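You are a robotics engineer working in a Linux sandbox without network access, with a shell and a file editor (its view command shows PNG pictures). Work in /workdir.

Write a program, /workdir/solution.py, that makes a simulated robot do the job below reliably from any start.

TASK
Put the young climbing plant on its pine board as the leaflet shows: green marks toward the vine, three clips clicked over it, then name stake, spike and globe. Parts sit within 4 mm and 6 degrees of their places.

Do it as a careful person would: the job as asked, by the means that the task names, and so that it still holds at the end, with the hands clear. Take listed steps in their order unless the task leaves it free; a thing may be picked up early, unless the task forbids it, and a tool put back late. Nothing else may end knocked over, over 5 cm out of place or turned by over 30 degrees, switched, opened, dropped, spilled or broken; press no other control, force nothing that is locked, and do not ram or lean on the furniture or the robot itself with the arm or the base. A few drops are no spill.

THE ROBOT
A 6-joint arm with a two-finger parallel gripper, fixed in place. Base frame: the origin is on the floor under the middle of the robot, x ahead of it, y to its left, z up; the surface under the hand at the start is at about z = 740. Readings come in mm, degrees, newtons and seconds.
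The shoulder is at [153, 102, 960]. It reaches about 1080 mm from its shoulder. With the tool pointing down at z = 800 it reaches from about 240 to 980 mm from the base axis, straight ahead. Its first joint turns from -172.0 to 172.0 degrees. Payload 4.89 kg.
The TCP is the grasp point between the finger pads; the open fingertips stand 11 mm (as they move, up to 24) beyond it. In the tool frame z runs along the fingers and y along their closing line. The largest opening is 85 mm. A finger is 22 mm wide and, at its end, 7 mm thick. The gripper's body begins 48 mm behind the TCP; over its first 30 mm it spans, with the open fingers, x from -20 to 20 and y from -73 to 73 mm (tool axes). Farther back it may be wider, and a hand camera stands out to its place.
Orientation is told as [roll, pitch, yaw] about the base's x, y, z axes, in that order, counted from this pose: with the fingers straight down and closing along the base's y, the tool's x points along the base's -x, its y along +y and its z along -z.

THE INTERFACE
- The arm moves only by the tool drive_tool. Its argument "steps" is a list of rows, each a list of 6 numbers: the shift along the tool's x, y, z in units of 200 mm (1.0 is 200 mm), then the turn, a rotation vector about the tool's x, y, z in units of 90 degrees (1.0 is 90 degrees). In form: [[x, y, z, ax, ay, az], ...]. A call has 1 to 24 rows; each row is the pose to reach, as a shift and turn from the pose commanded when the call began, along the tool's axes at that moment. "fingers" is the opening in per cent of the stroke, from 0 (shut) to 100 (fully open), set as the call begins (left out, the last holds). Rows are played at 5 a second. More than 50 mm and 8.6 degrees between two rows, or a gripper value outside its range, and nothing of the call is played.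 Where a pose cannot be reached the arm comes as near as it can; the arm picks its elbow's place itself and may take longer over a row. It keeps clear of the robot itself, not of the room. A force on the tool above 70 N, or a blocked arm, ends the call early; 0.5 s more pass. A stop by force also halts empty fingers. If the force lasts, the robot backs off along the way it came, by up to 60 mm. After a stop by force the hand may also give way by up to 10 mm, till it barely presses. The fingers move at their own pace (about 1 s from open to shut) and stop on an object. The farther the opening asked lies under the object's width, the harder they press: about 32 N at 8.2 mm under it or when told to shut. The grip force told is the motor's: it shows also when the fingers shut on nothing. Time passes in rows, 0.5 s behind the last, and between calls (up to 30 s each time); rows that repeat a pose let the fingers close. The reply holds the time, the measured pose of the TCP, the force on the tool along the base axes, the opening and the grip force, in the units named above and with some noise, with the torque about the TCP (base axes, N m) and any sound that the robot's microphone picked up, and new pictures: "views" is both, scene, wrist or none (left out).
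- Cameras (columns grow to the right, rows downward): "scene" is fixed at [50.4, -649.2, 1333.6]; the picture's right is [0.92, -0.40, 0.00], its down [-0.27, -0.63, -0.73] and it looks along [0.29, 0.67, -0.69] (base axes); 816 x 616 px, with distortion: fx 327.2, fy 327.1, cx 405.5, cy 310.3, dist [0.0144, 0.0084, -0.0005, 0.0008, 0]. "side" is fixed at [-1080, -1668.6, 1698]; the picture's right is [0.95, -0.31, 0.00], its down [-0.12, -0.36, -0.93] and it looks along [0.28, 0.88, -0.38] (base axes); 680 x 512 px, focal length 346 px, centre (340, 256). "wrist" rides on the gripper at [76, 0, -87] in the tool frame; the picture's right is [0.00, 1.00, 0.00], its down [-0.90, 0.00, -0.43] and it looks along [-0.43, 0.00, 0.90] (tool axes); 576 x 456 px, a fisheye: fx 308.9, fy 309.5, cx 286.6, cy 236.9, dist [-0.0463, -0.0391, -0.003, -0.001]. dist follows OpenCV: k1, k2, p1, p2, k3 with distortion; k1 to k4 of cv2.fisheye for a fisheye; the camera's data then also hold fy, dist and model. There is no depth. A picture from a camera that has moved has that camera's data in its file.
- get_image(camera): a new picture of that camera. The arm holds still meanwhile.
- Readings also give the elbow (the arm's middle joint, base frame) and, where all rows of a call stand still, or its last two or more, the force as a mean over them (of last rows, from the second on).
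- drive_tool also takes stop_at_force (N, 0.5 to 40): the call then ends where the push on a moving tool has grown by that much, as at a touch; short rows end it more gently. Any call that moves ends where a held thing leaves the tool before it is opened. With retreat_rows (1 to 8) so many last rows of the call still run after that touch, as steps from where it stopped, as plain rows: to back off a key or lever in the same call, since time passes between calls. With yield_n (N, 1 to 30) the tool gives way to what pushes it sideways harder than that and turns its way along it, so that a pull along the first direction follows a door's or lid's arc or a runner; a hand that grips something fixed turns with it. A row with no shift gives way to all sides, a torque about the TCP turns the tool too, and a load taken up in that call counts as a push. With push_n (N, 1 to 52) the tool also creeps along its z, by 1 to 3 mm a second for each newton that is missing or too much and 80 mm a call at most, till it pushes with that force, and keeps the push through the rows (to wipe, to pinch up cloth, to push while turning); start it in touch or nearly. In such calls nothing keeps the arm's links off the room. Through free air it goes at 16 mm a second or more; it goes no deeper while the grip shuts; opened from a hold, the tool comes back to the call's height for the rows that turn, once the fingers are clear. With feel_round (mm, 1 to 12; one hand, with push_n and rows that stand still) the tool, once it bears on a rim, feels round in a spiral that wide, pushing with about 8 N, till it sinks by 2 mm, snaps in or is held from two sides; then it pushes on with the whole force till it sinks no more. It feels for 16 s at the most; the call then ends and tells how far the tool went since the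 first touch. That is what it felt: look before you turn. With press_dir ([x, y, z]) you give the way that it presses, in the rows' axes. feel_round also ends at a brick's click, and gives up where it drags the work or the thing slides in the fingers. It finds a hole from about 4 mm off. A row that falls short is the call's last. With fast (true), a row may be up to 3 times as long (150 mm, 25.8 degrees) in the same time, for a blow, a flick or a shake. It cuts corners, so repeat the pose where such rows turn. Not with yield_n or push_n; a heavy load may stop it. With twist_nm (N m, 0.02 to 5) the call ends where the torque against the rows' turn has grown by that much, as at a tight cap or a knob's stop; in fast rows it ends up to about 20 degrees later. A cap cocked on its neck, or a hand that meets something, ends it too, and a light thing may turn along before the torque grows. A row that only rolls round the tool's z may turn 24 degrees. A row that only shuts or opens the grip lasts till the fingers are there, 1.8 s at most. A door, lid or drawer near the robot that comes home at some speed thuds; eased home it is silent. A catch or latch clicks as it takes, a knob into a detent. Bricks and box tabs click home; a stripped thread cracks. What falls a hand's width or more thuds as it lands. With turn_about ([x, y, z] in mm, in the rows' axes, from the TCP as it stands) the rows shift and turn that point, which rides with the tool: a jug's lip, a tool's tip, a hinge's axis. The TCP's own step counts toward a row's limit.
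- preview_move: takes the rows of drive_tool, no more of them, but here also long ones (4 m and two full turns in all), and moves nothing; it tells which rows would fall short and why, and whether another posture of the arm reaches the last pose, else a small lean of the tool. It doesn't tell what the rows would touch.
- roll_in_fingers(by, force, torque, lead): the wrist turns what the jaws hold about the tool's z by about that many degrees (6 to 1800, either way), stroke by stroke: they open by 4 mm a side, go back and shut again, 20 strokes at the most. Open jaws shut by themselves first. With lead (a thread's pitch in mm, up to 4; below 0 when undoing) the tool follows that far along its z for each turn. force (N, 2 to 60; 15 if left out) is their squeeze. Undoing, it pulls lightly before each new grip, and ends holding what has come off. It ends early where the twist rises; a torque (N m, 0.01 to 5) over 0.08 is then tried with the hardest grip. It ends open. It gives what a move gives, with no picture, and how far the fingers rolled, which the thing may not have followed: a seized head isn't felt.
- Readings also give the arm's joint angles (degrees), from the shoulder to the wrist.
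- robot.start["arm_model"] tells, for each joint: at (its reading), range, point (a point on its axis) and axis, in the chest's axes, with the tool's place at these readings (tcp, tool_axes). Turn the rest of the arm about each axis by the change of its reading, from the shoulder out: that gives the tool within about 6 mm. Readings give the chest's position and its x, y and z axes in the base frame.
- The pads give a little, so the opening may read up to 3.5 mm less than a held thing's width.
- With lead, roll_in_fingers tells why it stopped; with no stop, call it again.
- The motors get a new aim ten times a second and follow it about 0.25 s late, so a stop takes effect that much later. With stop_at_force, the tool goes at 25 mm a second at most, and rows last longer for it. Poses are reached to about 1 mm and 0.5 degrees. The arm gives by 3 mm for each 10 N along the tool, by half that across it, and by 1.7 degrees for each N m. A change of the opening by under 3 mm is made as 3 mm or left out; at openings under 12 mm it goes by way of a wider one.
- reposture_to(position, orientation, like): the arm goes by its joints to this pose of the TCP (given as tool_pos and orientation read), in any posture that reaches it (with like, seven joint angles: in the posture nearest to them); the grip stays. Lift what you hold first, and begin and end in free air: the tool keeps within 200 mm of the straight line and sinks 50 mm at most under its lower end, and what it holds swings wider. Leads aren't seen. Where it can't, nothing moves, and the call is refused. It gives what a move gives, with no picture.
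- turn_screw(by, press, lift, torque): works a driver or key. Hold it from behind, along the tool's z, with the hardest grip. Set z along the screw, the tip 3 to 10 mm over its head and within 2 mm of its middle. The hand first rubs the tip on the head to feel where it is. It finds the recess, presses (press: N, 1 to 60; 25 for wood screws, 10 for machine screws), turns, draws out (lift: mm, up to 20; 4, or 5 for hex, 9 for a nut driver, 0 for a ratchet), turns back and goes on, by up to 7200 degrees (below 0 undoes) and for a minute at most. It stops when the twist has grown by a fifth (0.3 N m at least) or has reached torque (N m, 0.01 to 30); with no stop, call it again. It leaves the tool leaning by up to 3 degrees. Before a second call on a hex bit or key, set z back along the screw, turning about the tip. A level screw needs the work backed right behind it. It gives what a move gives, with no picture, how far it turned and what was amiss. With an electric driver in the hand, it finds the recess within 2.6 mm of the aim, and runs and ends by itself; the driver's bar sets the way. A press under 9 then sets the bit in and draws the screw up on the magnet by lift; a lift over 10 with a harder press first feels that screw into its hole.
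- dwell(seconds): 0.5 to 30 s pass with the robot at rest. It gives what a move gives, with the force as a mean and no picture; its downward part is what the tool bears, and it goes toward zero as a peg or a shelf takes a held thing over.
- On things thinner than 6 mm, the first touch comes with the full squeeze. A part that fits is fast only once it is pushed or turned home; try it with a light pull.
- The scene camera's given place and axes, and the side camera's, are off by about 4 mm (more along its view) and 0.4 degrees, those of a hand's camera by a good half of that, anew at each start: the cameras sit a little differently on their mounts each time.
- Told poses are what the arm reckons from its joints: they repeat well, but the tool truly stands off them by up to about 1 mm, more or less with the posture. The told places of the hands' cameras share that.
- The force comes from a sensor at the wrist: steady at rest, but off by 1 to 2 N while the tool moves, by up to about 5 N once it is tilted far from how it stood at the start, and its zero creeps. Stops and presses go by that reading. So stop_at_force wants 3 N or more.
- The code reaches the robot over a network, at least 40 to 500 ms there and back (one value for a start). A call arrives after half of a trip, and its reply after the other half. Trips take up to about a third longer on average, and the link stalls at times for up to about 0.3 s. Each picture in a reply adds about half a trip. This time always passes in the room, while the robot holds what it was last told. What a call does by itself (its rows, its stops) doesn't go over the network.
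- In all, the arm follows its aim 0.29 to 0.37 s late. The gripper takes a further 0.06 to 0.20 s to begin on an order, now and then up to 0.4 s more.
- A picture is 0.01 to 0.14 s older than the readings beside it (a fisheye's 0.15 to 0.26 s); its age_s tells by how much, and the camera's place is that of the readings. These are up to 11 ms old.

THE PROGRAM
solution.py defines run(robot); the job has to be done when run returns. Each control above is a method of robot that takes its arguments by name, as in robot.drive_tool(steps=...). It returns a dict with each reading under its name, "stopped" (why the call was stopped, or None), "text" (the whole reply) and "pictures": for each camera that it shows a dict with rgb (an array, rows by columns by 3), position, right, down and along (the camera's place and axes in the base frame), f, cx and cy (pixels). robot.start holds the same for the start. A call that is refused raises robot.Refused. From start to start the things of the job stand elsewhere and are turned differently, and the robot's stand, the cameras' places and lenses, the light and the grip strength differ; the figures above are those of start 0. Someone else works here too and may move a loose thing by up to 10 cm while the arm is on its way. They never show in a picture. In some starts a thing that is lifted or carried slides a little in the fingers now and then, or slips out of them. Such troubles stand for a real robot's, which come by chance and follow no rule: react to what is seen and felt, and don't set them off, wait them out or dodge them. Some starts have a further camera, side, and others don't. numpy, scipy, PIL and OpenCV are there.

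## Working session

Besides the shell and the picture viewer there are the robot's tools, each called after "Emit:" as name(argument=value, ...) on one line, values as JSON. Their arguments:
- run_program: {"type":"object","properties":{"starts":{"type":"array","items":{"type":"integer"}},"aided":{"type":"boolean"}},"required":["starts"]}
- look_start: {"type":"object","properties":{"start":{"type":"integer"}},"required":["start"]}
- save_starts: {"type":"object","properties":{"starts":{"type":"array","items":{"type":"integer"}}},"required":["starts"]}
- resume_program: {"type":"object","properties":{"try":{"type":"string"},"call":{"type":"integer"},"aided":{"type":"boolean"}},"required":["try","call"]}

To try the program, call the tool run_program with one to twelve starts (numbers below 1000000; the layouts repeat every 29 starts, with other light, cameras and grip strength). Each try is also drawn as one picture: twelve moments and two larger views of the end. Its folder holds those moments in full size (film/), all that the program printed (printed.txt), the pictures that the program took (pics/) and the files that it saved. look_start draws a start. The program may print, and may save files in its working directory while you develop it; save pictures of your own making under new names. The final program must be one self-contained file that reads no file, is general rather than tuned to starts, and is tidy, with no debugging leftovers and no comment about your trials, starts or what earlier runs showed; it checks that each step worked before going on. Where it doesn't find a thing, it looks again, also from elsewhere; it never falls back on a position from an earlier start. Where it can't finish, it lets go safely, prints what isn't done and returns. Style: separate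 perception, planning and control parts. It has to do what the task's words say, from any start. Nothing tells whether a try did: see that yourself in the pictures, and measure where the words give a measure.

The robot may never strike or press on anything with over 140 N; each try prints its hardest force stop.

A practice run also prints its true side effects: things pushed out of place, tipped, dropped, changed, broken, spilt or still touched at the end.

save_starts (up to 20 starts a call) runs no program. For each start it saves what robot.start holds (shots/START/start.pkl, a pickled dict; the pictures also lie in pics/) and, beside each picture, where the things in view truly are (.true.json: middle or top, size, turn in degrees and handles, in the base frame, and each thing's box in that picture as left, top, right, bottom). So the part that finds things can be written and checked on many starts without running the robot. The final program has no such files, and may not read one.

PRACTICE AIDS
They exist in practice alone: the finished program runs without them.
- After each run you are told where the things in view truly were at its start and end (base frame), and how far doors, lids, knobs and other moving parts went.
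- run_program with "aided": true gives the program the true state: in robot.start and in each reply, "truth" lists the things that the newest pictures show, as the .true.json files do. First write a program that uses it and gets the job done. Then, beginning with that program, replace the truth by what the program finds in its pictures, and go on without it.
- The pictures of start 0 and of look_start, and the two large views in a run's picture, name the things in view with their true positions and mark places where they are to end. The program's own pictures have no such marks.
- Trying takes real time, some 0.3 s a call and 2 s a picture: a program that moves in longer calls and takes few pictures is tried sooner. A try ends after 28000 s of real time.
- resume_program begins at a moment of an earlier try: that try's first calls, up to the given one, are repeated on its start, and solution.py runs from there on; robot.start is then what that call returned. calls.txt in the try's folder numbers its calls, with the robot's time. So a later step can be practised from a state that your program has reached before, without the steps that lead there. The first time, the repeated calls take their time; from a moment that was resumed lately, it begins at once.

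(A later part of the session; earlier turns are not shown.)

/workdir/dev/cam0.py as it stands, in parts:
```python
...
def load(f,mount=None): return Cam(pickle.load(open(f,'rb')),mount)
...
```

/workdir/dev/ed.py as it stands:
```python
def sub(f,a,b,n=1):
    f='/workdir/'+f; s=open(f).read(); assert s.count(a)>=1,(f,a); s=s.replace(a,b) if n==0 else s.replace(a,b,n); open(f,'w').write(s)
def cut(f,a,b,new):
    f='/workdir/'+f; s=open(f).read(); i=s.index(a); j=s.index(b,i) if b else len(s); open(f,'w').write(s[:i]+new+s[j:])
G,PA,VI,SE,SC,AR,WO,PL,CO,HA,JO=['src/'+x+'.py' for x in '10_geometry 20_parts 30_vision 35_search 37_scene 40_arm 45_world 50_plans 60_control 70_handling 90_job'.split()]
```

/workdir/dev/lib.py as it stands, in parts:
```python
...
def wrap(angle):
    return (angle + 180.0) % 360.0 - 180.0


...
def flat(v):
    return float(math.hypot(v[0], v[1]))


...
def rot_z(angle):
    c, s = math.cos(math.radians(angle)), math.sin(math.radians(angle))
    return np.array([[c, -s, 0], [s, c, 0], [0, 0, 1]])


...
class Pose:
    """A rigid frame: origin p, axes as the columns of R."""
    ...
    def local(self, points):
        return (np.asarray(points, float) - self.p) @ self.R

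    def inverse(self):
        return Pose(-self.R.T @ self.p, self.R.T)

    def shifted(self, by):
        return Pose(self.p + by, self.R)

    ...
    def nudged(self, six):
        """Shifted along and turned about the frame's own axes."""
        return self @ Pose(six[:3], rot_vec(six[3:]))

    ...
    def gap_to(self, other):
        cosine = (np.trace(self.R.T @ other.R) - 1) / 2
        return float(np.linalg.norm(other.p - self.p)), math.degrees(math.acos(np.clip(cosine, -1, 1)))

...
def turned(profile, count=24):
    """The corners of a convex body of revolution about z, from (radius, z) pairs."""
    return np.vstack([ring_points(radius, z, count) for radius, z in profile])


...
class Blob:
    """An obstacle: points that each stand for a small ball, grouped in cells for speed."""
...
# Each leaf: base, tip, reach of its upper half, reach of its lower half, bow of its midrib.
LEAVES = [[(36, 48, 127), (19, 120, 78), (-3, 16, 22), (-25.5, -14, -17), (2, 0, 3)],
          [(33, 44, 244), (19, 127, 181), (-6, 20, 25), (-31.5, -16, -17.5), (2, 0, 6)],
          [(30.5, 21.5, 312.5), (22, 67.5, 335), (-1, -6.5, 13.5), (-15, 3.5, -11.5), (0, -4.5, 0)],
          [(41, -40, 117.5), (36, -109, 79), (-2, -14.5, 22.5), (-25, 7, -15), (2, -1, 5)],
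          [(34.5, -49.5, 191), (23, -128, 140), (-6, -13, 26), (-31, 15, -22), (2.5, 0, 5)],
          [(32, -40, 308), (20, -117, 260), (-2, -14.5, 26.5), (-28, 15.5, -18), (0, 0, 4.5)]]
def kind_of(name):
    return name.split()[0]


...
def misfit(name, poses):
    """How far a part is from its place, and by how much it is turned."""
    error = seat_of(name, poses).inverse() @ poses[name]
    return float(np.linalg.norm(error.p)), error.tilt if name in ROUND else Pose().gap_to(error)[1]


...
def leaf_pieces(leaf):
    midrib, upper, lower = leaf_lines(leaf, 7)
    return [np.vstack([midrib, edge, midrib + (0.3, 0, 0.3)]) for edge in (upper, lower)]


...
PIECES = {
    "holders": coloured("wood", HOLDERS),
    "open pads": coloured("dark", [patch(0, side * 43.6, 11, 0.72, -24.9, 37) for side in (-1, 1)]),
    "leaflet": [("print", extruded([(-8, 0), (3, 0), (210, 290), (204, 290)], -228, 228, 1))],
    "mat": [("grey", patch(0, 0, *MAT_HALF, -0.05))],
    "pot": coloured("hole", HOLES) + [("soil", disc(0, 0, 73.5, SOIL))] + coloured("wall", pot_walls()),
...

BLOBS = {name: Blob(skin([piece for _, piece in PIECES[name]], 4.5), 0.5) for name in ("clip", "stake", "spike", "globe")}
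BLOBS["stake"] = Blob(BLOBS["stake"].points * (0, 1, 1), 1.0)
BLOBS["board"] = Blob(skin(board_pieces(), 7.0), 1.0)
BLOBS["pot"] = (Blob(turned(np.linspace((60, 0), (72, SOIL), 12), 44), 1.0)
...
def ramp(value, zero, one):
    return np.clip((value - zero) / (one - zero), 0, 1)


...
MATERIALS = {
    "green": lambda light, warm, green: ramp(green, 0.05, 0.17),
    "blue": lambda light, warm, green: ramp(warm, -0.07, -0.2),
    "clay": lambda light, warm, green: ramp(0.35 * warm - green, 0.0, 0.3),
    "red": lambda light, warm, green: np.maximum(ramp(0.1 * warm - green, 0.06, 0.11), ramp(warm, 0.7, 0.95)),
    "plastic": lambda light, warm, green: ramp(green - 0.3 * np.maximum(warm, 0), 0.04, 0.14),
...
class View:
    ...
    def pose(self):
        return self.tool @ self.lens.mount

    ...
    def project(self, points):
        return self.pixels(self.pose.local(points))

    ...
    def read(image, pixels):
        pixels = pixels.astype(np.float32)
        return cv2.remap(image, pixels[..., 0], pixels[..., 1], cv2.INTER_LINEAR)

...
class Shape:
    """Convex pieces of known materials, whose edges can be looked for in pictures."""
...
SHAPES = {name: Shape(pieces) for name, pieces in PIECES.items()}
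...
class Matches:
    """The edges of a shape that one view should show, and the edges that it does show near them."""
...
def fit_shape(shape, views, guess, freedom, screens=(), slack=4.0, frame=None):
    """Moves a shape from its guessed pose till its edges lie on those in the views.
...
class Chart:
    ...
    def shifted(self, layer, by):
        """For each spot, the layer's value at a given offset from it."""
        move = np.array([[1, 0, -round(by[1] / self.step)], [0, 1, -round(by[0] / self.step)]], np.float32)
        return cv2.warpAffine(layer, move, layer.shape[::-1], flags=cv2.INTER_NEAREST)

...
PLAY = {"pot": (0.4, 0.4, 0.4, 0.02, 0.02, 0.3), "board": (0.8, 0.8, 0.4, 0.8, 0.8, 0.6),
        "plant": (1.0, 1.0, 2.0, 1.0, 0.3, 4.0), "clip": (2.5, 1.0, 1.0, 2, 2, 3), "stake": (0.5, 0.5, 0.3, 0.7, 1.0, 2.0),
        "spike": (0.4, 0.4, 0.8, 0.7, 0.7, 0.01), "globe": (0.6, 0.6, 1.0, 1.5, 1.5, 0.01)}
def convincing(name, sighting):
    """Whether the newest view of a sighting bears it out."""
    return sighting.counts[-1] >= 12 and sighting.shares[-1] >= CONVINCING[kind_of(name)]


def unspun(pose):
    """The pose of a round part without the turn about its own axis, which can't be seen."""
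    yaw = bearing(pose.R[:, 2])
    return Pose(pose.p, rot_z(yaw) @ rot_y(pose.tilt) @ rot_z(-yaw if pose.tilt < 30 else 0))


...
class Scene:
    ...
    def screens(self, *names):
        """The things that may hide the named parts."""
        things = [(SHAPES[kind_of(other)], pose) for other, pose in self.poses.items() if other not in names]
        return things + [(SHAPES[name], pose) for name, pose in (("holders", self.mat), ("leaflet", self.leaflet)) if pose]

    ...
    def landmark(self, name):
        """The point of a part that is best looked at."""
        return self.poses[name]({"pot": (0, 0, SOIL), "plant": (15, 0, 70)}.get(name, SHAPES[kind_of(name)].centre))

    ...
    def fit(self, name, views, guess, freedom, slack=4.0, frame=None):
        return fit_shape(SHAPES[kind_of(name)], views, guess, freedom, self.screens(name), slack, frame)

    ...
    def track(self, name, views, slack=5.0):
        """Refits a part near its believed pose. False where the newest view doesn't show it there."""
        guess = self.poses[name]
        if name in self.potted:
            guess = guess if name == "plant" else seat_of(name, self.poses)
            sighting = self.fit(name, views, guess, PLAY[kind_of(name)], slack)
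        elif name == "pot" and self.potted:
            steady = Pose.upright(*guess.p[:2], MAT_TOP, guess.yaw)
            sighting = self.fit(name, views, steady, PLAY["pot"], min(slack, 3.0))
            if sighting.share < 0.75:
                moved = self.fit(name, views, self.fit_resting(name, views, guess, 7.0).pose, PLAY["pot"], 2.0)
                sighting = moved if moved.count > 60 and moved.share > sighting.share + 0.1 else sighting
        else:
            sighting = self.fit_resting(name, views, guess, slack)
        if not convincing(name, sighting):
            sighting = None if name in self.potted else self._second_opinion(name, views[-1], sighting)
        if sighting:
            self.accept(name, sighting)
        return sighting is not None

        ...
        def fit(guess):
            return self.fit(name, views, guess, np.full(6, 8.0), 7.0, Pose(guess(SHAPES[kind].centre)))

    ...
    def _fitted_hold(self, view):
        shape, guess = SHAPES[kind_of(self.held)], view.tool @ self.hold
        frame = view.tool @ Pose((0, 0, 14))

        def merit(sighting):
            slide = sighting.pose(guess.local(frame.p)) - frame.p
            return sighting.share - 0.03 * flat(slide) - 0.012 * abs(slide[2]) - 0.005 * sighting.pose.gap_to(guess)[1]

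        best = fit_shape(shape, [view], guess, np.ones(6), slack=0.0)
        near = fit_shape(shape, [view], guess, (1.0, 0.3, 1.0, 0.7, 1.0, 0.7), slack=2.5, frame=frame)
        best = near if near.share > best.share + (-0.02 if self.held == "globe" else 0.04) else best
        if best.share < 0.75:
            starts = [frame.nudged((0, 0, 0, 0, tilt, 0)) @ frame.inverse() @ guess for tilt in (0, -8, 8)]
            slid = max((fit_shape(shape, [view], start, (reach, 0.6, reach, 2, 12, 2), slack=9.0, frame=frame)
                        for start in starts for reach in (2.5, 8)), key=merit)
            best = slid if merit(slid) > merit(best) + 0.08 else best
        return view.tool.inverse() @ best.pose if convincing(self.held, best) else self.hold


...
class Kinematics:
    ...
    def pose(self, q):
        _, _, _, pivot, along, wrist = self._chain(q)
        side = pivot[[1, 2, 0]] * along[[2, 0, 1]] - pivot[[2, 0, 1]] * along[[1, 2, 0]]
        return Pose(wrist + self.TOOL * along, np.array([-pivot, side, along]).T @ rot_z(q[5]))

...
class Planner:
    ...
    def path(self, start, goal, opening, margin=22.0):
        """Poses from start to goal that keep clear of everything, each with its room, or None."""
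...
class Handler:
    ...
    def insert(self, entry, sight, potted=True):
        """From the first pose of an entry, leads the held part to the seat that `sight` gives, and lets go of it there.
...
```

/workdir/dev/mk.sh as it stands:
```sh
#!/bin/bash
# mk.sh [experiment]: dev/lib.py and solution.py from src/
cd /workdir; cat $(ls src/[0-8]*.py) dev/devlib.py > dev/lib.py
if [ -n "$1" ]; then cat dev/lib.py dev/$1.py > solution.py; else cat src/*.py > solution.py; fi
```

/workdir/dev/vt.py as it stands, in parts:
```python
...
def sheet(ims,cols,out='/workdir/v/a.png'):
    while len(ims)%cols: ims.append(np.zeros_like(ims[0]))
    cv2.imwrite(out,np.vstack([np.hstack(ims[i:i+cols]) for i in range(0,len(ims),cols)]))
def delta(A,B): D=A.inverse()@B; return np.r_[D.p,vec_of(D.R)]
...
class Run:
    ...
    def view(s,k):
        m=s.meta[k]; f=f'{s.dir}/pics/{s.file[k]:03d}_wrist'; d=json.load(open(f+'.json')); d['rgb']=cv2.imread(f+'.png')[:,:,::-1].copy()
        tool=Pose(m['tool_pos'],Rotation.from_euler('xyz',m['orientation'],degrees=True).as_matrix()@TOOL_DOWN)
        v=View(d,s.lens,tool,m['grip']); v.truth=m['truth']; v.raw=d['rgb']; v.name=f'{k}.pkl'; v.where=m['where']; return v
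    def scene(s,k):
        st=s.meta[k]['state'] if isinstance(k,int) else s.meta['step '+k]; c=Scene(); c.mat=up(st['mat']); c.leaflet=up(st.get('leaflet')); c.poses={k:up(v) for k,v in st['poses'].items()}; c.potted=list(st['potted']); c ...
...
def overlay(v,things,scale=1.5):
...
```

View /workdir/v/a.png

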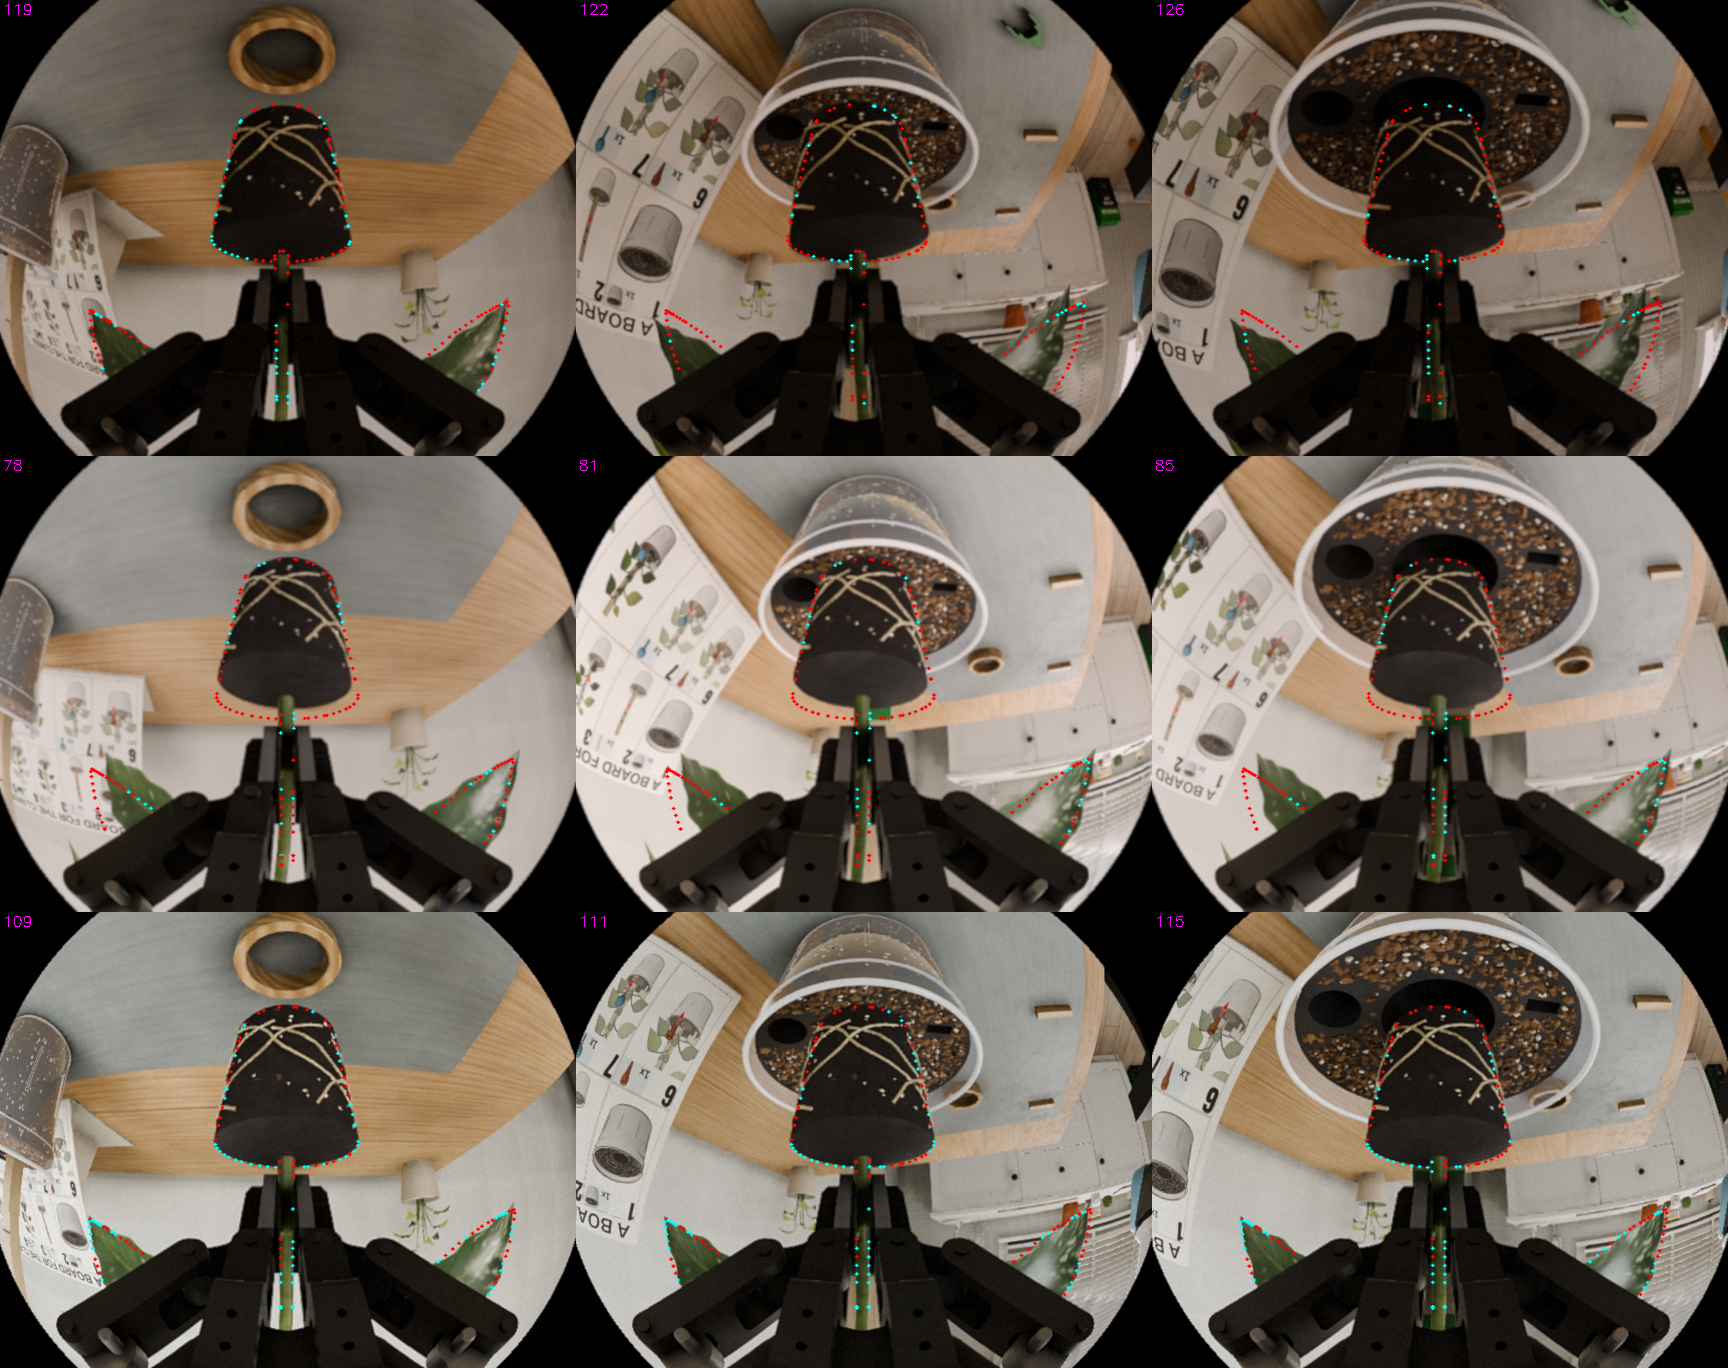

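```bash
cd /workdir && grep -n '"leaf"\|leaf' src/*.py | grep -v leaflet | cut -c1-170; cat > v/t64.py <<'E'
import sys; sys.path.insert(0,'/workdir/dev')
from vt import *
import lib
data=pickle.load(open('/tmp/plants.pkl','rb'))
lib.MATERIALS['leafy']=lambda light,warm,green: ramp(green,0.03,0.12)
S=Shape([(m if m!='leaf' else 'leafy',p) for m,p in PIECES['plant']])
def fitted(shape,hold,view,free=(2,12,2),near_f=(1.0, 0.3, 1.0, 0.7, 1.0, 0.7),gate=0.75,gain=0.08,ng=0.04,rolls=(0,)):
    guess=view.tool@hold; frame=view.tool@Pose((0,0,14))
    def merit(s):
        slide=s.pose(guess.local(frame.p))-frame.p
        return s.share-0.03*flat(slide)-0.012*abs(slide[2])-0.005*s.pose.gap_to(guess)[1]
    best=fit_shape(shape,[view],guess,np.ones(6),slack=0.0)
    near=fit_shape(shape,[view],guess,near_f,slack=2.5,frame=frame)
    best=near if near.share>best.share+ng else best
    if best.share<gate:
        starts=[frame.nudged((0,0,0,r,t,0))@frame.inverse()@guess for t in (0,-8,8) for r in rolls]
        slid=max((fit_shape(shape,[view],st,(reach,0.6,reach,*free),slack=9.0,frame=frame) for st in starts for reach in (2.5,8)),key=merit)
        best=slid if merit(slid)>merit(best)+gain else best
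    return (view.tool.inverse()@best.pose if convincing('plant',best) else hold),best.share
V={'old':(SHAPES['plant'],{}),'leaf':(S,{}),'leaf6':(S,dict(free=(6,12,2))),'leaf6b':(S,dict(free=(6,12,2),near_f=(1,.3,1,1.5,1,.7)))}
for name,(shape,kw) in V.items():
    E=[];t0=time.time()
    for n,seq in data:
        hold=seq[0][2]; es=[]
        for k,v,_ in seq[:3]:
            hold,sh=fitted(shape,hold,v,**kw); P=v.tool@hold
            T=[t for t in v.truth if 'climb' in t['name']]
            if not T: continue
            t=T[0]; es.append(np.r_[P((8,0,169))-t['centre'],wrap(P.yaw-90-t['yaw']),P((0,0,0))[2],sh])
        e=es[-1]; E.append(e)
        if np.linalg.norm(e[:3])>3.5 or abs(e[3])>1.6: print('  ',n,e[[0,1,2,3,5]].round(1))
    E=np.array(E); print(name,'rms',np.sqrt((E[:,:4]**2).mean(0)),'mean',E[:,:4].mean(0),'share',np.percentile(E[:,5],[0,10,50,90]),f'{time.time()-t0:.0f}s')
E
python3 v/t64.py
```

```text
src/20_parts.py:34:# Each leaf: base, tip, reach of its upper half, reach of its lower half, bow of its midrib.
src/20_parts.py:69:def leaf_lines(leaf, count=11):
src/20_parts.py:70:    """The midrib and the two edges of a leaf."""
src/20_parts.py:71:    base, tip, upper, lower, bow = np.array(leaf, float)
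src/20_parts.py:78:def leaf_points(leaf):
src/20_parts.py:79:    midrib, upper, lower = leaf_lines(leaf, 19)
src/20_parts.py:104:def leaf_pieces(leaf):
src/20_parts.py:105:    midrib, upper, lower = leaf_lines(leaf, 7)
src/20_parts.py:145:              + coloured("leaf", [piece for leaf in LEAVES for piece in leaf_pieces(leaf)])),
src/20_parts.py:160:           .joined(Blob(np.vstack([leaf_points(leaf) for leaf in LEAVES]), 0.0)))
src/35_search.py:27:              ("green", [(36, 0, z) for z in (110, 150, 190)] + [leaf_lines(leaf)[0][4] for leaf in LEAVES],
src/36_volume.py:9:              ("green", np.vstack([spaced(VINE[1:], 25.0)] + [line[[3, 5, 8]] * 0.7 + 0.3 * leaf_lines(leaf)[0][[3, 5, 8]]
src/36_volume.py:10:                                                              for leaf in LEAVES for line in leaf_lines(leaf)[1:]]))],
src/36_volume.py:18:              "green": ("green",), "plastic": ("green", "leaf")}
   078_start114 [ 0.4 -3.6  0.9 -0.3  0.7]
   078_start115 [-2.5  2.7  0.2 -1.3  0.6]
   083_start133 [ 3.5 -1.8 -0.4  1.   0.6]
   085_start138 [ 3.8 -3.2  1.   4.2  0.4]
old rms [1.19 1.88 0.59 0.86] mean [ 0.23 -1.31  0.17  0.2 ] share [0.44 0.57 0.66 0.75] 39s
   063_start108 [ 1.1  4.  -0.6  0.7  0.6]
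   063_start109 [ 1.1  3.6  0.3 -0.3  0.7]
   078_start115 [-2.2  4.9  0.4 -0.3  0.6]
   078_start116 [2.6 2.9 0.6 0.  0.7]
   083_start125 [-1.1  3.9 -0.1  0.4  0.5]
   083_start132 [-1.2  3.3  0.5 -0.3  0.6]
   083_start134 [3.  1.9 0.8 0.1 0.5]
leaf rms [1.13 1.95 0.56 0.55] mean [0.59 1.56 0.15 0.3 ] share [0.48 0.51 0.6  0.64] 94s
   063_start108 [ 1.1  4.  -0.6  0.7  0.6]
   063_start109 [ 1.2  3.7  0.3 -0.3  0.7]
   078_start115 [-2.2  4.9  0.4 -0.3  0.6]
   078_start116 [2.6 2.9 0.6 0.  0.7]
   083_start125 [-1.1  3.9 -0.1  0.4  0.5]
   083_start132 [-1.2  3.3  0.5 -0.3  0.6]
   083_start134 [3.  1.9 0.8 0.1 0.5]
leaf6 rms [1.13 1.96 0.56 0.55] mean [0.59 1.56 0.15 0.3 ] share [0.48 0.5  0.6  0.64] 97s
   063_start102 [0.7 4.  1.2 0.1 0.6]
   063_start108 [ 1.1  4.  -0.6  0.7  0.6]
   078_start115 [-2.1  4.9  0.3 -0.2  0.6]
   078_start116 [2.6 2.9 0.6 0.  0.6]
   083_start125 [-1.2  3.9 -0.1  0.4  0.5]
   083_start132 [-1.2  3.3  0.5 -0.3  0.6]
leaf6b rms [1.14 1.94 0.56 0.52] mean [0.58 1.57 0.13 0.28] share [0.48 0.54 0.59 0.64] 113s
```

```bash
cd /workdir && cat > v/t65.py <<'E'
import sys; sys.path.insert(0,'/workdir/dev')
from vt import *
import lib
from scipy.optimize import minimize
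data=pickle.load(open('/tmp/plants.pkl','rb'))
lib.MATERIALS['leafy']=lambda light,warm,green: ramp(green,0.03,0.12)
views=[]
for n,seq in data:
    k,v,h=seq[0]; t=[t for t in v.truth if 'climb' in t['name']][0]
    if t['tilt']: continue
    P=Pose(R=rot_z(t['yaw']+90)); P=P.shifted(np.array(t['centre'])-P((8,0,169)))
    views.append((v,P,h))
print(len(views))
D=np.array([delta(v.tool@h,P) for v,P,h in views]); print('true vs nominal hold',D.mean(0),D.std(0))
def shape_of(leaf): return Shape([('leafy',p) for p in leaf_pieces(leaf)])
# the plug alone, for reference
S=Shape([PIECES['plant'][0]]); 
D=np.array([delta(P,fit_shape(S,[v],P,(2,2,2,.01,.01,.01),slack=2.5).pose) for v,P,h in views]); print('plug',D.mean(0),D.std(0))
for i in (0,3):
    S=shape_of(LEAVES[i]); c=Pose(S.centre)
    F=[fit_shape(S,[v],P,(3,3,3,.01,.01,.01),slack=4,frame=P@c) for v,P,h in views]
    D=np.array([delta(P,f.pose) for f,(v,P,h) in zip(F,views)]); print('leaf',i,np.median(D,0),D.std(0),np.mean([f.share for f in F]))
    def cost(x,spread):
        leaf=np.array(LEAVES[i],float); leaf[1:]+=x.reshape(4,3); S=shape_of(leaf); tot=0
        for (v,P,h) in views[::2]:
            m=Matches(v,S,P,[],8)
            if m.count: tot+=np.mean((np.minimum(m.merits,.3)/.3*np.exp(-.5*(m.offsets/spread)**2)).max(1))
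        return -tot/len(views[::2])+0.0006*x@x
    x=np.zeros(12); print(cost(x,1.5))
    for spread in (3,1.5):
        r=minimize(cost,x,args=(spread,),method='Powell',options=dict(maxfev=350,xtol=.2,ftol=1e-3)); x=r.x
    print(r.fun,x.reshape(4,3).round(1).tolist())
E
timeout 560 python3 v/t65.py
```

```text
44
true vs nominal hold [ 0.3  -0.28  0.   -0.16  0.09 -0.15] [0.82 0.65 0.59 0.25 0.22 0.41]
plug [ 0.44  0.1   0.09  0.   -0.    0.  ] [0.5  0.67 0.38 0.   0.   0.  ]
leaf 0 [ 2.88  0.44  1.71 -0.    0.   -0.  ] [1.59 2.01 0.87 0.   0.   0.  ] 0.548420380715807
-0.4690811061728564
-0.6604763533429683 [[2.0, -0.8, 1.1], [-1.1, 1.1, -0.1], [-3.2, 1.0, -0.0], [1.0, 0.4, 0.2]]
leaf 3 [-1.62  2.96 -0.4  -0.   -0.   -0.  ] [1.08 0.88 0.65 0.   0.   0.  ] 0.7325597904548797
-0.4319605815679022
-0.7388903748617595 [[2.7, 0.2, -0.1], [-0.6, 0.4, -0.7], [3.6, 1.2, 0.1], [0.8, -0.0, 0.1]]
```

```bash
cd /workdir && python3 - <<'E'
s=open('v/t64.py').read()
s=s.replace("S=Shape([(m if m!='leaf' else 'leafy',p) for m,p in PIECES['plant']])","""LV=np.array(LEAVES,float); LV[0,1:]+=[[2.0, -0.8, 1.1], [-1.1, 1.1, -0.1], [-3.2, 1.0, -0.0], [1.0, 0.4, 0.2]]; LV[3,1:]+=[[2.7, 0.2, -0.1], [-0.6, 0.4, -0.7], [3.6, 1.2, 0.1], [0.8, -0.0, 0.1]]
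print(LV[[0,3]].round(1).tolist())
S=Shape([(m,p) for m,p in PIECES['plant'] if m!='leaf']+[('leafy',p) for l in LV[[0,3]] for p in leaf_pieces(l)])""")
s=s.replace("V={'old':(SHAPES['plant'],{}),'leaf':(S,{}),'leaf6':(S,dict(free=(6,12,2))),'leaf6b':(S,dict(free=(6,12,2),near_f=(1,.3,1,1.5,1,.7)))}","V={'old':(SHAPES['plant'],{}),'leaf':(S,{}),'leaf4':(S,dict(free=(4,12,2)))}")
s=s.replace("P((0,0,0))[2],sh]","P((0,0,0))[2],sh,hold.p]").replace("    E=np.array(E);","    E=np.array(E); np.save(f'/tmp/E_{name}.npy',E);")
s=s.replace("for k,v,_ in seq[:3]:","for k,v,_ in seq[:3]:")
open('v/t64.py','w').write(s)
E
python3 v/t64.py; python3 -c "
import numpy as np; np.set_printoptions(precision=2,suppress=True)
a,b=np.load('/tmp/E_old.npy'),np.load('/tmp/E_leaf.npy'); d=b[:,6:]-a[:,6:]; print(d.mean(0),d.std(0),abs(d).max(0))"
```

```text
[[[36.0, 48.0, 127.0], [21.0, 119.2, 79.1], [-4.1, 17.1, 21.9], [-28.7, -13.0, -17.0], [3.0, 0.4, 3.2]], [[41.0, -40.0, 117.5], [38.7, -108.8, 78.9], [-2.6, -14.1, 21.8], [-21.4, 8.2, -14.9], [2.8, -1.0, 5.1]]]
   078_start114 [ 0.4 -3.6  0.9 -0.3  0.7]
   078_start115 [-2.5  2.7  0.2 -1.3  0.6]
   083_start133 [ 3.5 -1.8 -0.4  1.   0.6]
   085_start138 [ 3.8 -3.2  1.   4.2  0.4]
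old rms [1.19 1.88 0.59 0.86] mean [ 0.23 -1.31  0.17  0.2 ] share [0.44 0.57 0.66 0.75] 44s
leaf rms [0.63 0.71 0.55 0.45] mean [-0.08 -0.38  0.14 -0.29] share [0.53 0.57 0.64 0.7 ] 68s
leaf4 rms [0.63 0.71 0.55 0.45] mean [-0.08 -0.38  0.14 -0.29] share [0.53 0.57 0.64 0.7 ] 73s
[ 0.02 -0.12 -0.05] [0.2  0.19 0.38] [0.5  0.66 0.9 ]
```

```bash
cd /workdir && rm /tmp/plants.pkl; cat > v/t66.py <<'E'
import sys; sys.path.insert(0,'/workdir/dev')
from vt import *
import lib
lib.MATERIALS['leafy']=lambda light,warm,green: ramp(green,0.03,0.12)
LV=np.array(LEAVES,float); LV[0,1:]+=[[2.0, -0.8, 1.1], [-1.1, 1.1, -0.1], [-3.2, 1.0, -0.0], [1.0, 0.4, 0.2]]; LV[3,1:]+=[[2.7, 0.2, -0.1], [-0.6, 0.4, -0.7], [3.6, 1.2, 0.1], [0.8, -0.0, 0.1]]
base=[(m,p) for m,p in PIECES['plant'] if m!='leaf']
SS={'old':SHAPES['plant'],'all':Shape(base+[('leafy',p) for l in LV for p in leaf_pieces(l)])}
E={k:[] for k in SS}; ims=[]
for r in ('063','078','083','085'):
  for d in sorted(glob.glob(f'/workdir/runs/{r}_start*')):
    R=Run(d.split('/')[-1])
    k=[k for k in R.keys if 'plant' in R.meta[k]['state']['potted']][0]
    v=R.view(k); t=[t for t in v.truth if 'climb' in t['name']][0]; out=d[-12:]
    for n,S in SS.items():
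        s=R.scene(k); s.track('pot',[v],3.0)
        f=fit_shape(S,[v],s.poses['plant'],PLAY['plant'],s.screens('plant'),5.0); P=f.pose
        e=np.r_[P((8,0,169))-t['centre'],wrap(P.yaw-90-t['yaw']),f.share,misfit('plant',{**s.poses,'plant':P})]; E[n].append(e); out+=f' {e.round(1)}'
    if len(ims)<6 and len(E['all'])%8==1: ims.append(overlay(v,[(S,P)],1.0))
    if max(abs(E['all'][-1][3]),abs(E['old'][-1][3]))>1.6: print(out)
for n,e in E.items(): e=np.array(e); print(n,np.sqrt((e[:,:4]**2).mean(0)),e[:,:4].mean(0),np.percentile(e[:,4],[0,10,50]),np.percentile(e[:,5:],[50,90,100],axis=0).T)
sheet(ims,3)
E
python3 v/t66.py
```

```text
063_start101 [ 0.  -3.5  1.3  1.8  0.7  2.8  1.6] [ 2.4  1.5 -0.7  0.6  0.6  1.5  0.5]
063_start104 [2.4 1.8 0.7 3.2 0.8 2.2 3.7] [-2.   2.5 -0.2  0.4  0.6  1.3  0.8]
063_start106 [ 3.1 -0.   0.7  1.8  0.7  1.9  2.9] [ 2.1  3.  -0.5  0.3  0.6  0.7  1.2]
063_start110 [ 3.6  1.1 -0.2  2.1  0.7  2.   2.6] [ 1.8  2.4 -0.8 -0.3  0.6  0.7  0.7]
063_start111 [3.3 1.3 0.7 1.9 0.7 1.8 1.8] [ 0.6  4.5 -0.6  0.7  0.6  1.3  0.6]
078_start113 [ 2.9 -1.1  1.9  2.1  0.7  3.1  1.4] [ 3.5  2.9 -0.4  0.8  0.6  0.7  1.1]
078_start115 [2.3 1.3 1.1 1.9 0.6 2.3 3.1] [-0.2  4.3 -1.   0.7  0.6  1.9  2. ]
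078_start119 [ 1.9 -1.2  0.9  2.6  0.7  3.1  2.1] [ 1.8  2.9 -0.4  0.8  0.6  0.6  0.8]
078_start123 [-2.3  0.   0.  -4.3  0.6  2.   4.4] [ 0.6  2.1 -0.8  0.1  0.6  0.8  0.4]
083_start125 [1.4 0.7 0.4 2.4 0.6 1.8 1.9] [-0.4  2.5 -1.   0.6  0.5  1.6  0.6]
083_start126 [ 2.6 -1.6 -0.4  2.5  0.8  1.5  3.2] [ 0.8  1.5 -1.5 -0.1  0.6  1.3  0.8]
083_start127 [ 2.4  2.2 -0.3  1.6  0.6  1.3  1.7] [ 1.7  3.9 -1.3  1.3  0.6  1.8  1.1]
083_start130 [ 2.8 -1.4 -0.4  2.6  0.6  1.5  2.2] [ 2.4  1.5 -1.3  0.8  0.6  1.   0.7]
083_start131 [3.2 0.1 0.8 2.1 0.7 1.4 2.6] [ 1.9  3.4 -0.6  0.3  0.6  1.7  0.9]
085_start139 [2.7 0.7 0.3 2.1 0.7 1.  2.8] [ 0.6  2.6 -0.6  0.   0.6  1.3  0.6]
old [1.98 1.18 0.8  1.53] [1.62 0.04 0.36 0.83] [0.59 0.63 0.72] [[1.57 2.4  3.12]
 [1.51 2.93 4.38]]
all [1.82 2.69 0.91 0.63] [ 1.36  2.48 -0.77  0.48] [0.52 0.57 0.62] [[1.16 1.78 2.29]
 [0.84 1.39 4.24]]
```

View /workdir/v/a.png

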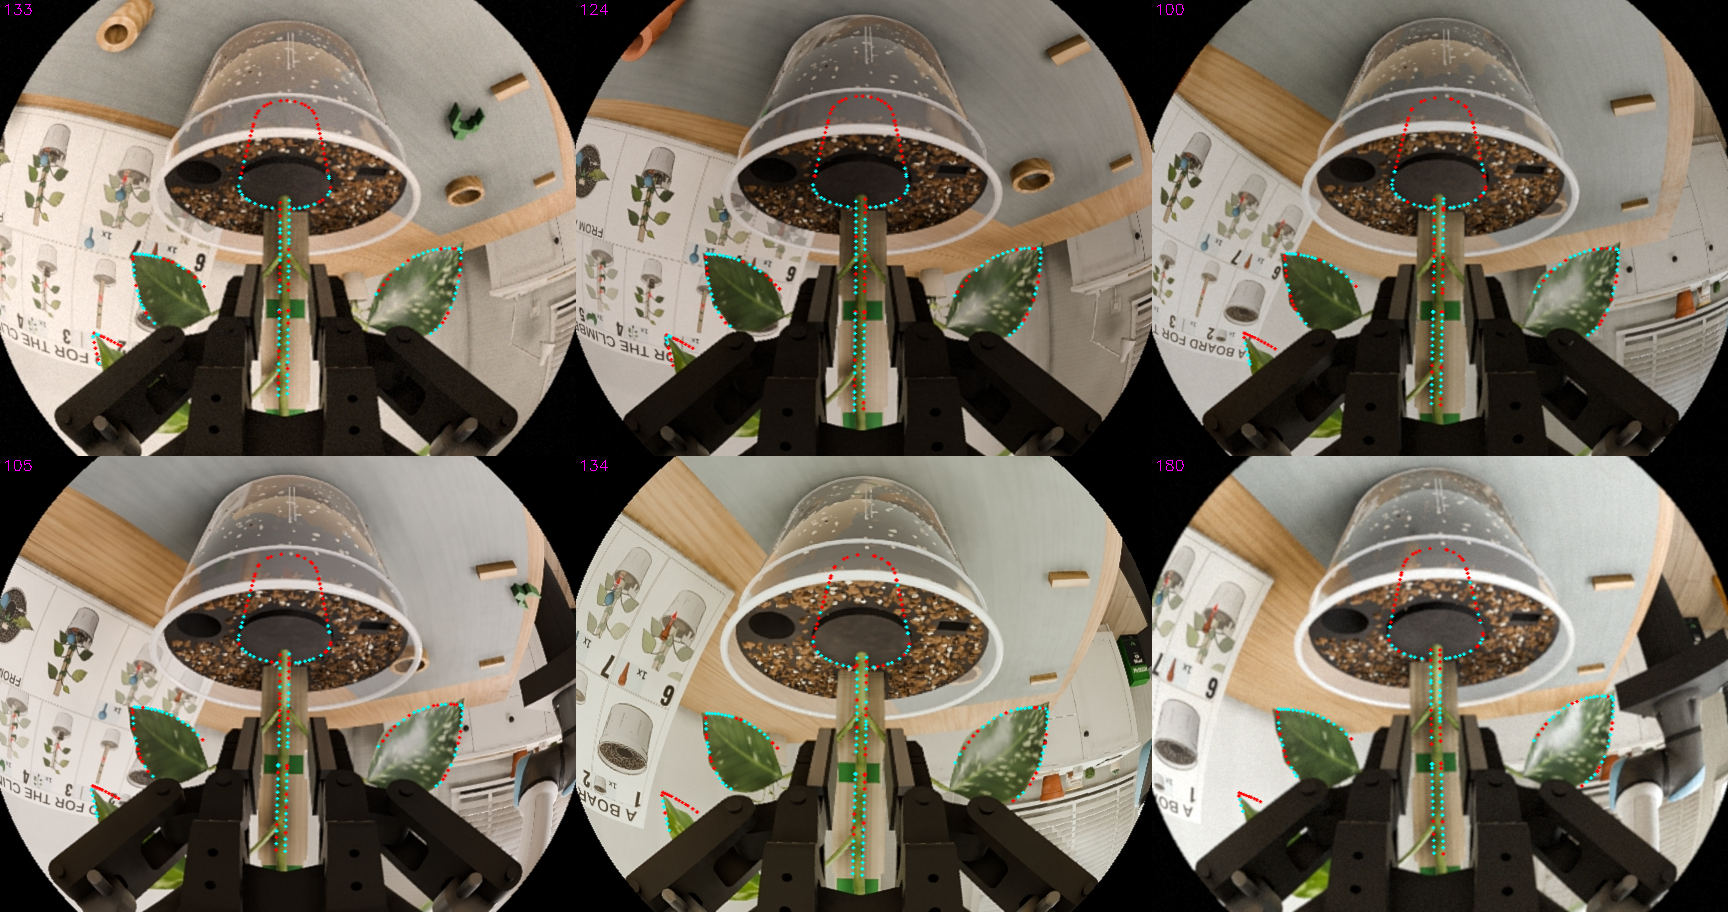

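```bash
cd /workdir && python3 - <<'E'
s=open('v/t66.py').read()
s=s.replace("'all':Shape(base+[('leafy',p) for l in LV for p in leaf_pieces(l)])}","'all':Shape(base+[('leafy' if i in (0,3) else 'leaf',p) for i,l in enumerate(LV) for p in leaf_pieces(l)])}")
s=s.replace("f.share,misfit","f.share,misfit").replace("    if max(abs(E['all']","    if 0 and max(abs(E['all']")
s=s.replace("E[n].append(e);","e[:3]=e[:3]@s.poses['pot'].R; E[n].append(e);")
open('v/t66.py','w').write(s)
E
python3 v/t66.py; sed -n '/^ENTRIES/,/^$/p;/^class Entry/,/^$/p' src/50_plans.py | head -70
```

```text
old [1.01 2.07 0.8  1.53] [ 0.02 -1.78  0.36  0.83] [0.59 0.63 0.72] [[1.57 2.4  3.12]
 [1.51 2.93 4.38]]
all [1.99 1.28 0.83 0.37] [ 1.86 -1.16 -0.68 -0.06] [0.6  0.62 0.66] [[0.99 1.51 1.79]
 [0.73 1.19 4.74]]
class Entry:
    """A part's way to its seat, as poses in the seat's frame, and the hand's way out.

ENTRIES = {
    "board": Entry([at(0, 0, 125), at(0, 0, 88)], [at(0, 0, 70), at(0, 0, -4)], 20, 1.1 * AROUND),
    "plant": Entry([at(-50, 0, 85), at(-2, 0, 58)], [at(-1, 0, 15), at(0, 0, -3)], 14, 2.5 * AROUND),
    "clip": Entry([slanted(-48, -13.3, 0), slanted(-20, -13.3, 0)],
                  [slanted(*step) for step in ((-12, -15.5, 12), (-3.2, -15.5, 12), (-3.2, -11.5, 12), (-3.2, -11.5, 6),
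                                               (-3.2, -11.8, 0), (0, -13.3, 0), (6.7, -13.3, 0), (10, -13.3, 0))],
                  14, (0 * Z, 0.9 * Z), (-45, 0, 0)),
    "stake": Entry([at(-35, 0, 62), at(0, 0, 59), at(0, 0, 40)],
                   [at(0, 0, 26), at(-1.6, 0, 12, -1.6), at(-1.6, 0, -4, -2.0)], 7, 2.0 * AROUND),
    "spike": Entry([at(-35, 0, 82), at(0, 0, 79), at(0, 0, 60)],
                   [at(0, 0, 40), at(0, 0, 13)], 8.6, 3.5 * AROUND, home=(-3, 17)),
    "globe": Entry([at(-45, 0, 73), at(-25, 0, 46, -12), at(0, 0, 43, -12)],
                   [at(1, 0, 30, -10), at(0, 0, 24), at(0, 0, -4)], 8.4, 3.0 * AROUND),
}
STOWING = Entry([at(0, 0, 70), at(0, 0, 42)], [at(0, 0, 20), at(0, 0, -8)], 12, 2.5 * AROUND, home=(-8, 10))
# Where a part stands in its holder on the mat.
STANDS = {"plant": (31, 251, 2), "spike": (40, -190, 4), "globe": (40, -291, 4)}
```

```bash
cd /workdir/dev && cat > /tmp/e.py <<'E'
from ed import *
sub(PA,"LEAVES = [[(36, 48, 127), (19, 120, 78), (-3, 16, 22), (-25.5, -14, -17), (2, 0, 3)],","LEAVES = [[(36, 48, 127), (21, 119.2, 79.1), (-4.1, 17.1, 21.9), (-28.7, -13, -17), (3, 0.4, 3.2)],")
sub(PA,"[(41, -40, 117.5), (36, -109, 79), (-2, -14.5, 22.5), (-25, 7, -15), (2, -1, 5)],","[(41, -40, 117.5), (38.7, -108.8, 78.9), (-2.6, -14.1, 21.8), (-21.4, 8.2, -14.9), (2.8, -1, 5.1)],")
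sub(PA,'''

BLOBS = {name: Blob(skin''','''
# From close by, the outlines of the two lowest leaves tell best how the plant is turned.
PIECES["leafy plant"] = [("foliage" if material == "leaf" and corners[:, 2].min() < 100 else material, corners)
                         for material, corners in PIECES["plant"]]

BLOBS = {name: Blob(skin''')
sub(VI,'''    "blue": lambda''','''    "foliage": lambda light, warm, green: ramp(green, 0.03, 0.12),
    "blue": lambda''')
sub(SC,'''def unspun(pose):''','''def close_shape(name):
    """The shape by which a part is fitted in the hand or in the pot."""
    return SHAPES["leafy plant" if name == "plant" else kind_of(name)]


def unspun(pose):''')
sub(SC,"sighting = self.fit(name, views, guess, PLAY[kind_of(name)], slack)","sighting = fit_shape(close_shape(name), views, guess, PLAY[kind_of(name)], self.screens(name), slack)")
sub(SC,"shape, guess = SHAPES[kind_of(self.held)], view.tool @ self.hold\n        frame","shape, guess = close_shape(self.held), view.tool @ self.hold\n        frame")
E
PYTHONPATH=. python3 /tmp/e.py; cd ..; bash dev/mk.sh; grep -n "PIECES\b\|SHAPES.items\|in SHAPES" src/*.py | cut -c1-160; cat > v/t67.py <<'E'
import sys; sys.path.insert(0,'/workdir/dev')
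from vt import *
print([m for m,c in PIECES['leafy plant']])
E=[]
for r in ('063','078','083','085'):
  for d in sorted(glob.glob(f'/workdir/runs/{r}_start*')):
    R=Run(d.split('/')[-1])
    for k in R.keys:
        st=R.meta[k]['state']
        if 'plant' in st['potted'] and R.meta[k]['where'].startswith(('look_at<sits','look_at<look_closely')) and not st['held']:
            s=R.scene(k); v=R.view(k)
            if flat(v.pose.p-s.poses['pot'].p)>260 or (s.poses['pot'].local(v.pose.p)[0]>-40) or np.linalg.norm(v.project(s.landmark('plant'))-(288,228))>110: continue
            T=[t for t in v.truth if 'climb' in t['name']]
            if not T: continue
            t=T[0]; out=f'{d[-12:]} {k}'
            for n in ('plant','leafy plant'):
                f=fit_shape(SHAPES[n],[v],s.poses['plant'],PLAY['plant'],s.screens('plant'),5.0); P=f.pose
                out+=f" {np.r_[P((8,0,169))-t['centre'],wrap(P.yaw-90-t['yaw'])].round(1)} {f.share:.2f}/{f.count}"
            print(out)
E
python3 v/t67.py
```

```text
src/20_parts.py:137:PIECES = {
src/20_parts.py:154:PIECES["leafy plant"] = [("foliage" if material == "leaf" and corners[:, 2].min() < 100 else material, corners)
src/20_parts.py:155:                         for material, corners in PIECES["plant"]]
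src/20_parts.py:157:BLOBS = {name: Blob(skin([piece for _, piece in PIECES[name]], 4.5), 0.5) for name in ("clip", "stake", "spike", "globe")}
src/30_vision.py:232:SHAPES = {name: Shape(pieces) for name, pieces in PIECES.items()}
src/37_scene.py:173:        pieces = [(material, pose(corners)) for name, pose in within.items() for material, corners in PIECES[kind_of(name)]]
['dark', 'green', 'green', 'green', 'green', 'green', 'foliage', 'foliage', 'leaf', 'leaf', 'leaf', 'leaf', 'foliage', 'foliage', 'leaf', 'leaf', 'leaf', 'leaf']
063_start101 321 [ 0.  -5.4  2.   1.4] 0.71/65 [ 0.2  1.8 -1.7  0.3] 0.61/150
063_start102 305 [1.3 1.9 1.4 1.4] 0.80/66 [ 0.2  2.9 -1.2  0.5] 0.66/153
063_start104 106 [3.8 2.  1.1 3.2] 0.70/105 [-1.5  1.5 -1.6  0.1] 0.55/188
063_start104 364 [ 2.7 -0.   1.5 -0.4] 0.70/69 [-2.8  1.4 -1.3  0.1] 0.60/157
063_start105 311 [ 0.3 -1.1  0.6 -1.1] 0.76/82 [ 2.1  0.1 -0.9 -0.4] 0.66/161
063_start106 319 [1.9 0.4 1.4 1.5] 0.67/68 [ 0.5  3.8 -1.6  0.8] 0.61/149
063_start107 297 [ 2.8 -0.5  0.   2.3] 0.74/64 [-0.1  2.2 -1.9  0.3] 0.62/150
063_start108 316 [ 0.6  0.   0.3 -1.6] 0.82/79 [ 1.3  2.9 -2.3 -0.1] 0.70/162
063_start109 365 [ 2.  -1.3  0.1  2.3] 0.70/73 [ 0.3  1.9 -2.   0.4] 0.64/153
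063_start111 297 [3.  0.4 1.4 1.7] 0.83/76 [-0.3  3.5 -1.2  0.4] 0.71/160
078_start112 314 [ 2.7 -1.   0.2  3.5] 0.62/59 [-0.4  3.  -2.7  0.9] 0.52/149
078_start113 245 [ 4.5 -3.9  1.7  6.5] 0.78/79 [ 2.8  2.6 -0.7  0.9] 0.60/146
078_start113 247 [ 2.9 -3.   1.6  3.3] 0.80/78 [ 4.5 -0.6 -0.1  1. ] 0.66/156
078_start113 255 [ 3.3 -3.8  2.1  4.8] 0.80/80 [ 2.2  1.2 -1.1  0.2] 0.60/147
078_start113 257 [ 2.6 -2.9  1.8  3.3] 0.81/78 [ 4.2 -0.4 -0.2  0.7] 0.68/155
078_start113 264 [ 3.8 -3.6  2.6  5.7] 0.78/79 [ 2.4  1.  -1.2  0.6] 0.57/146
078_start113 266 [ 2.5 -3.2  2.3  3.1] 0.79/79 [ 4.5 -0.8  0.1  1.4] 0.65/157
078_start115 320 [ 3.3 -0.8  2.3  0.5] 0.57/77 [-1.9  3.3 -1.7  0.5] 0.60/162
078_start116 296 [ 2.3  0.9  1.3 -0.4] 0.69/63 [ 2.   3.3 -1.1 -0.2] 0.60/154
078_start116 298 [ 0.7 -0.6  0.7 -2. ] 0.68/53 [ 2.6 -0.3 -0.8 -1.6] 0.60/139
078_start117 272 [ 0.7 -0.9  1.3 -2. ] 0.82/77 [-0.1  2.9 -1.2 -0.2] 0.74/158
078_start120 316 [ 0.6  0.9  0.6 -0.1] 0.75/79 [-0.7  2.6 -1.4  0.2] 0.70/163
078_start121 288 [ 3.   0.3 -0.6  2.3] 0.63/67 [ 0.1  3.3 -2.2  1. ] 0.56/151
078_start122 294 [ 2.2  1.1 -0.7  1.3] 0.68/71 [ 0.3  3.3 -1.9  0.2] 0.61/157
078_start123 129 [-2.9  0.7  1.9 -6.6] 0.63/104 [ 0.2  2.3 -1.1 -0.3] 0.55/186
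078_start123 319 [-0.2  2.   2.  -0.3] 0.70/68 [-0.3  3.3 -1.8  0.3] 0.58/154
083_start124 318 [ 2.4  0.9 -0.   1.5] 0.87/76 [ 0.5  3.4 -1.7  0.7] 0.71/157
083_start125 363 [3.8 0.7 0.5 4.5] 0.56/81 [-1.1  2.5 -1.4  0.8] 0.54/142
083_start125 365 [ 1.7 -1.9 -0.3  1.7] 0.73/76 [ 1.2  3.1 -2.3 -0.1] 0.59/159
083_start126 319 [ 1.4 -3.3  1.2 -0.5] 0.87/65 [-1.2  1.4 -2.2  0.4] 0.69/151
083_start128 278 [ 2.6 -1.2  1.4  2.3] 0.71/75 [ 1.1  3.  -2.1 -0.2] 0.58/144
083_start128 280 [ 0.1 -0.6 -0.1 -1.1] 0.76/75 [ 3.4  2.6 -1.6 -0.9] 0.61/157
083_start129 190 [ 5.8 -1.7  0.2  8.6] 0.62/83 [ 1.   2.5 -2.1  0.2] 0.48/153
083_start129 192 [ 3.2 -2.4 -0.6  5.6] 0.75/84 [ 2.7  0.9 -1.3  0.6] 0.60/163
083_start131 324 [ 2.2 -1.1  0.8  0.2] 0.75/67 [-0.4  2.8 -1.4 -0.3] 0.64/155
083_start131 355 [ 2.6 -2.2  1.1 -0.4] 0.69/78 [ 0.6  1.3 -1.3 -0.6] 0.56/144
083_start131 357 [ 1.3 -1.6  0.2 -0.8] 0.85/57 [ 2.3  0.8 -1.8 -1.9] 0.64/145
083_start133 184 [1.  3.1 2.  4.5] 0.75/78 [-2.3  1.8 -2.   1. ] 0.61/148
083_start133 186 [1.6 1.8 2.3 2.7] 0.77/75 [-1.6  3.4 -1.  -0.1] 0.55/160
083_start133 316 [-0.7  1.9  0.3  2.6] 0.75/73 [-3.6  1.5 -1.5  1. ] 0.61/154
083_start134 310 [ 1.9  1.4  0.7 -0.7] 0.76/77 [ 2.6  2.3 -1.1  0.3] 0.68/160
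085_start136 303 [ 2.4  0.2 -2.1  1.9] 0.64/61 [ 0.   2.8 -3.3  0. ] 0.57/147
085_start137 351 [ 1.8 -2.1  1.   0.5] 0.77/80 [ 1.7  1.3 -0.9  0.6] 0.71/161
085_start138 330 [ 1.8 -3.4  3.  -0.8] 0.70/73 [ 0.9  1.2 -0.7 -0.6] 0.58/162
085_start139 270 [ 2.3  1.9 -0.2  3. ] 0.70/67 [-0.7  3.5 -2.   0.7] 0.54/154
085_start140 376 [ 1.3 -0.1 -0.5 -0.5] 0.73/77 [-0.2  2.6 -2.   0.3] 0.65/157
085_start142 312 [ 0.6 -0.6  2.4 -1. ] 0.64/69 [ 1.2  4.  -1.3  0.4] 0.55/162
085_start142 314 [ 3.5  1.9  1.  -5.2] 0.72/54 [ 3.   0.8 -2.  -1.5] 0.54/138
085_start143 282 [ 0.5 -0.5  0.4 -2.2] 0.70/65 [-0.3  2.8 -1.8  0.8] 0.61/154
085_start144 319 [-0.3 -2.1  1.4 -3.8] 0.72/70 [-2.2  1.8 -1.6 -0.4] 0.65/154
085_start145 317 [ 1.9 -1.4 -0.1  0.8] 0.71/70 [ 1.6  1.6 -1.9 -0.4] 0.63/152
085_start146 292 [ 1.1  1.8 -1.3  2. ] 0.58/67 [-2.   3.4 -3.1  0.3] 0.55/150
085_start158 326 [1.7 0.5 0.  0.3] 0.78/82 [ 0.9  2.3 -1.6  0.5] 0.68/165
```

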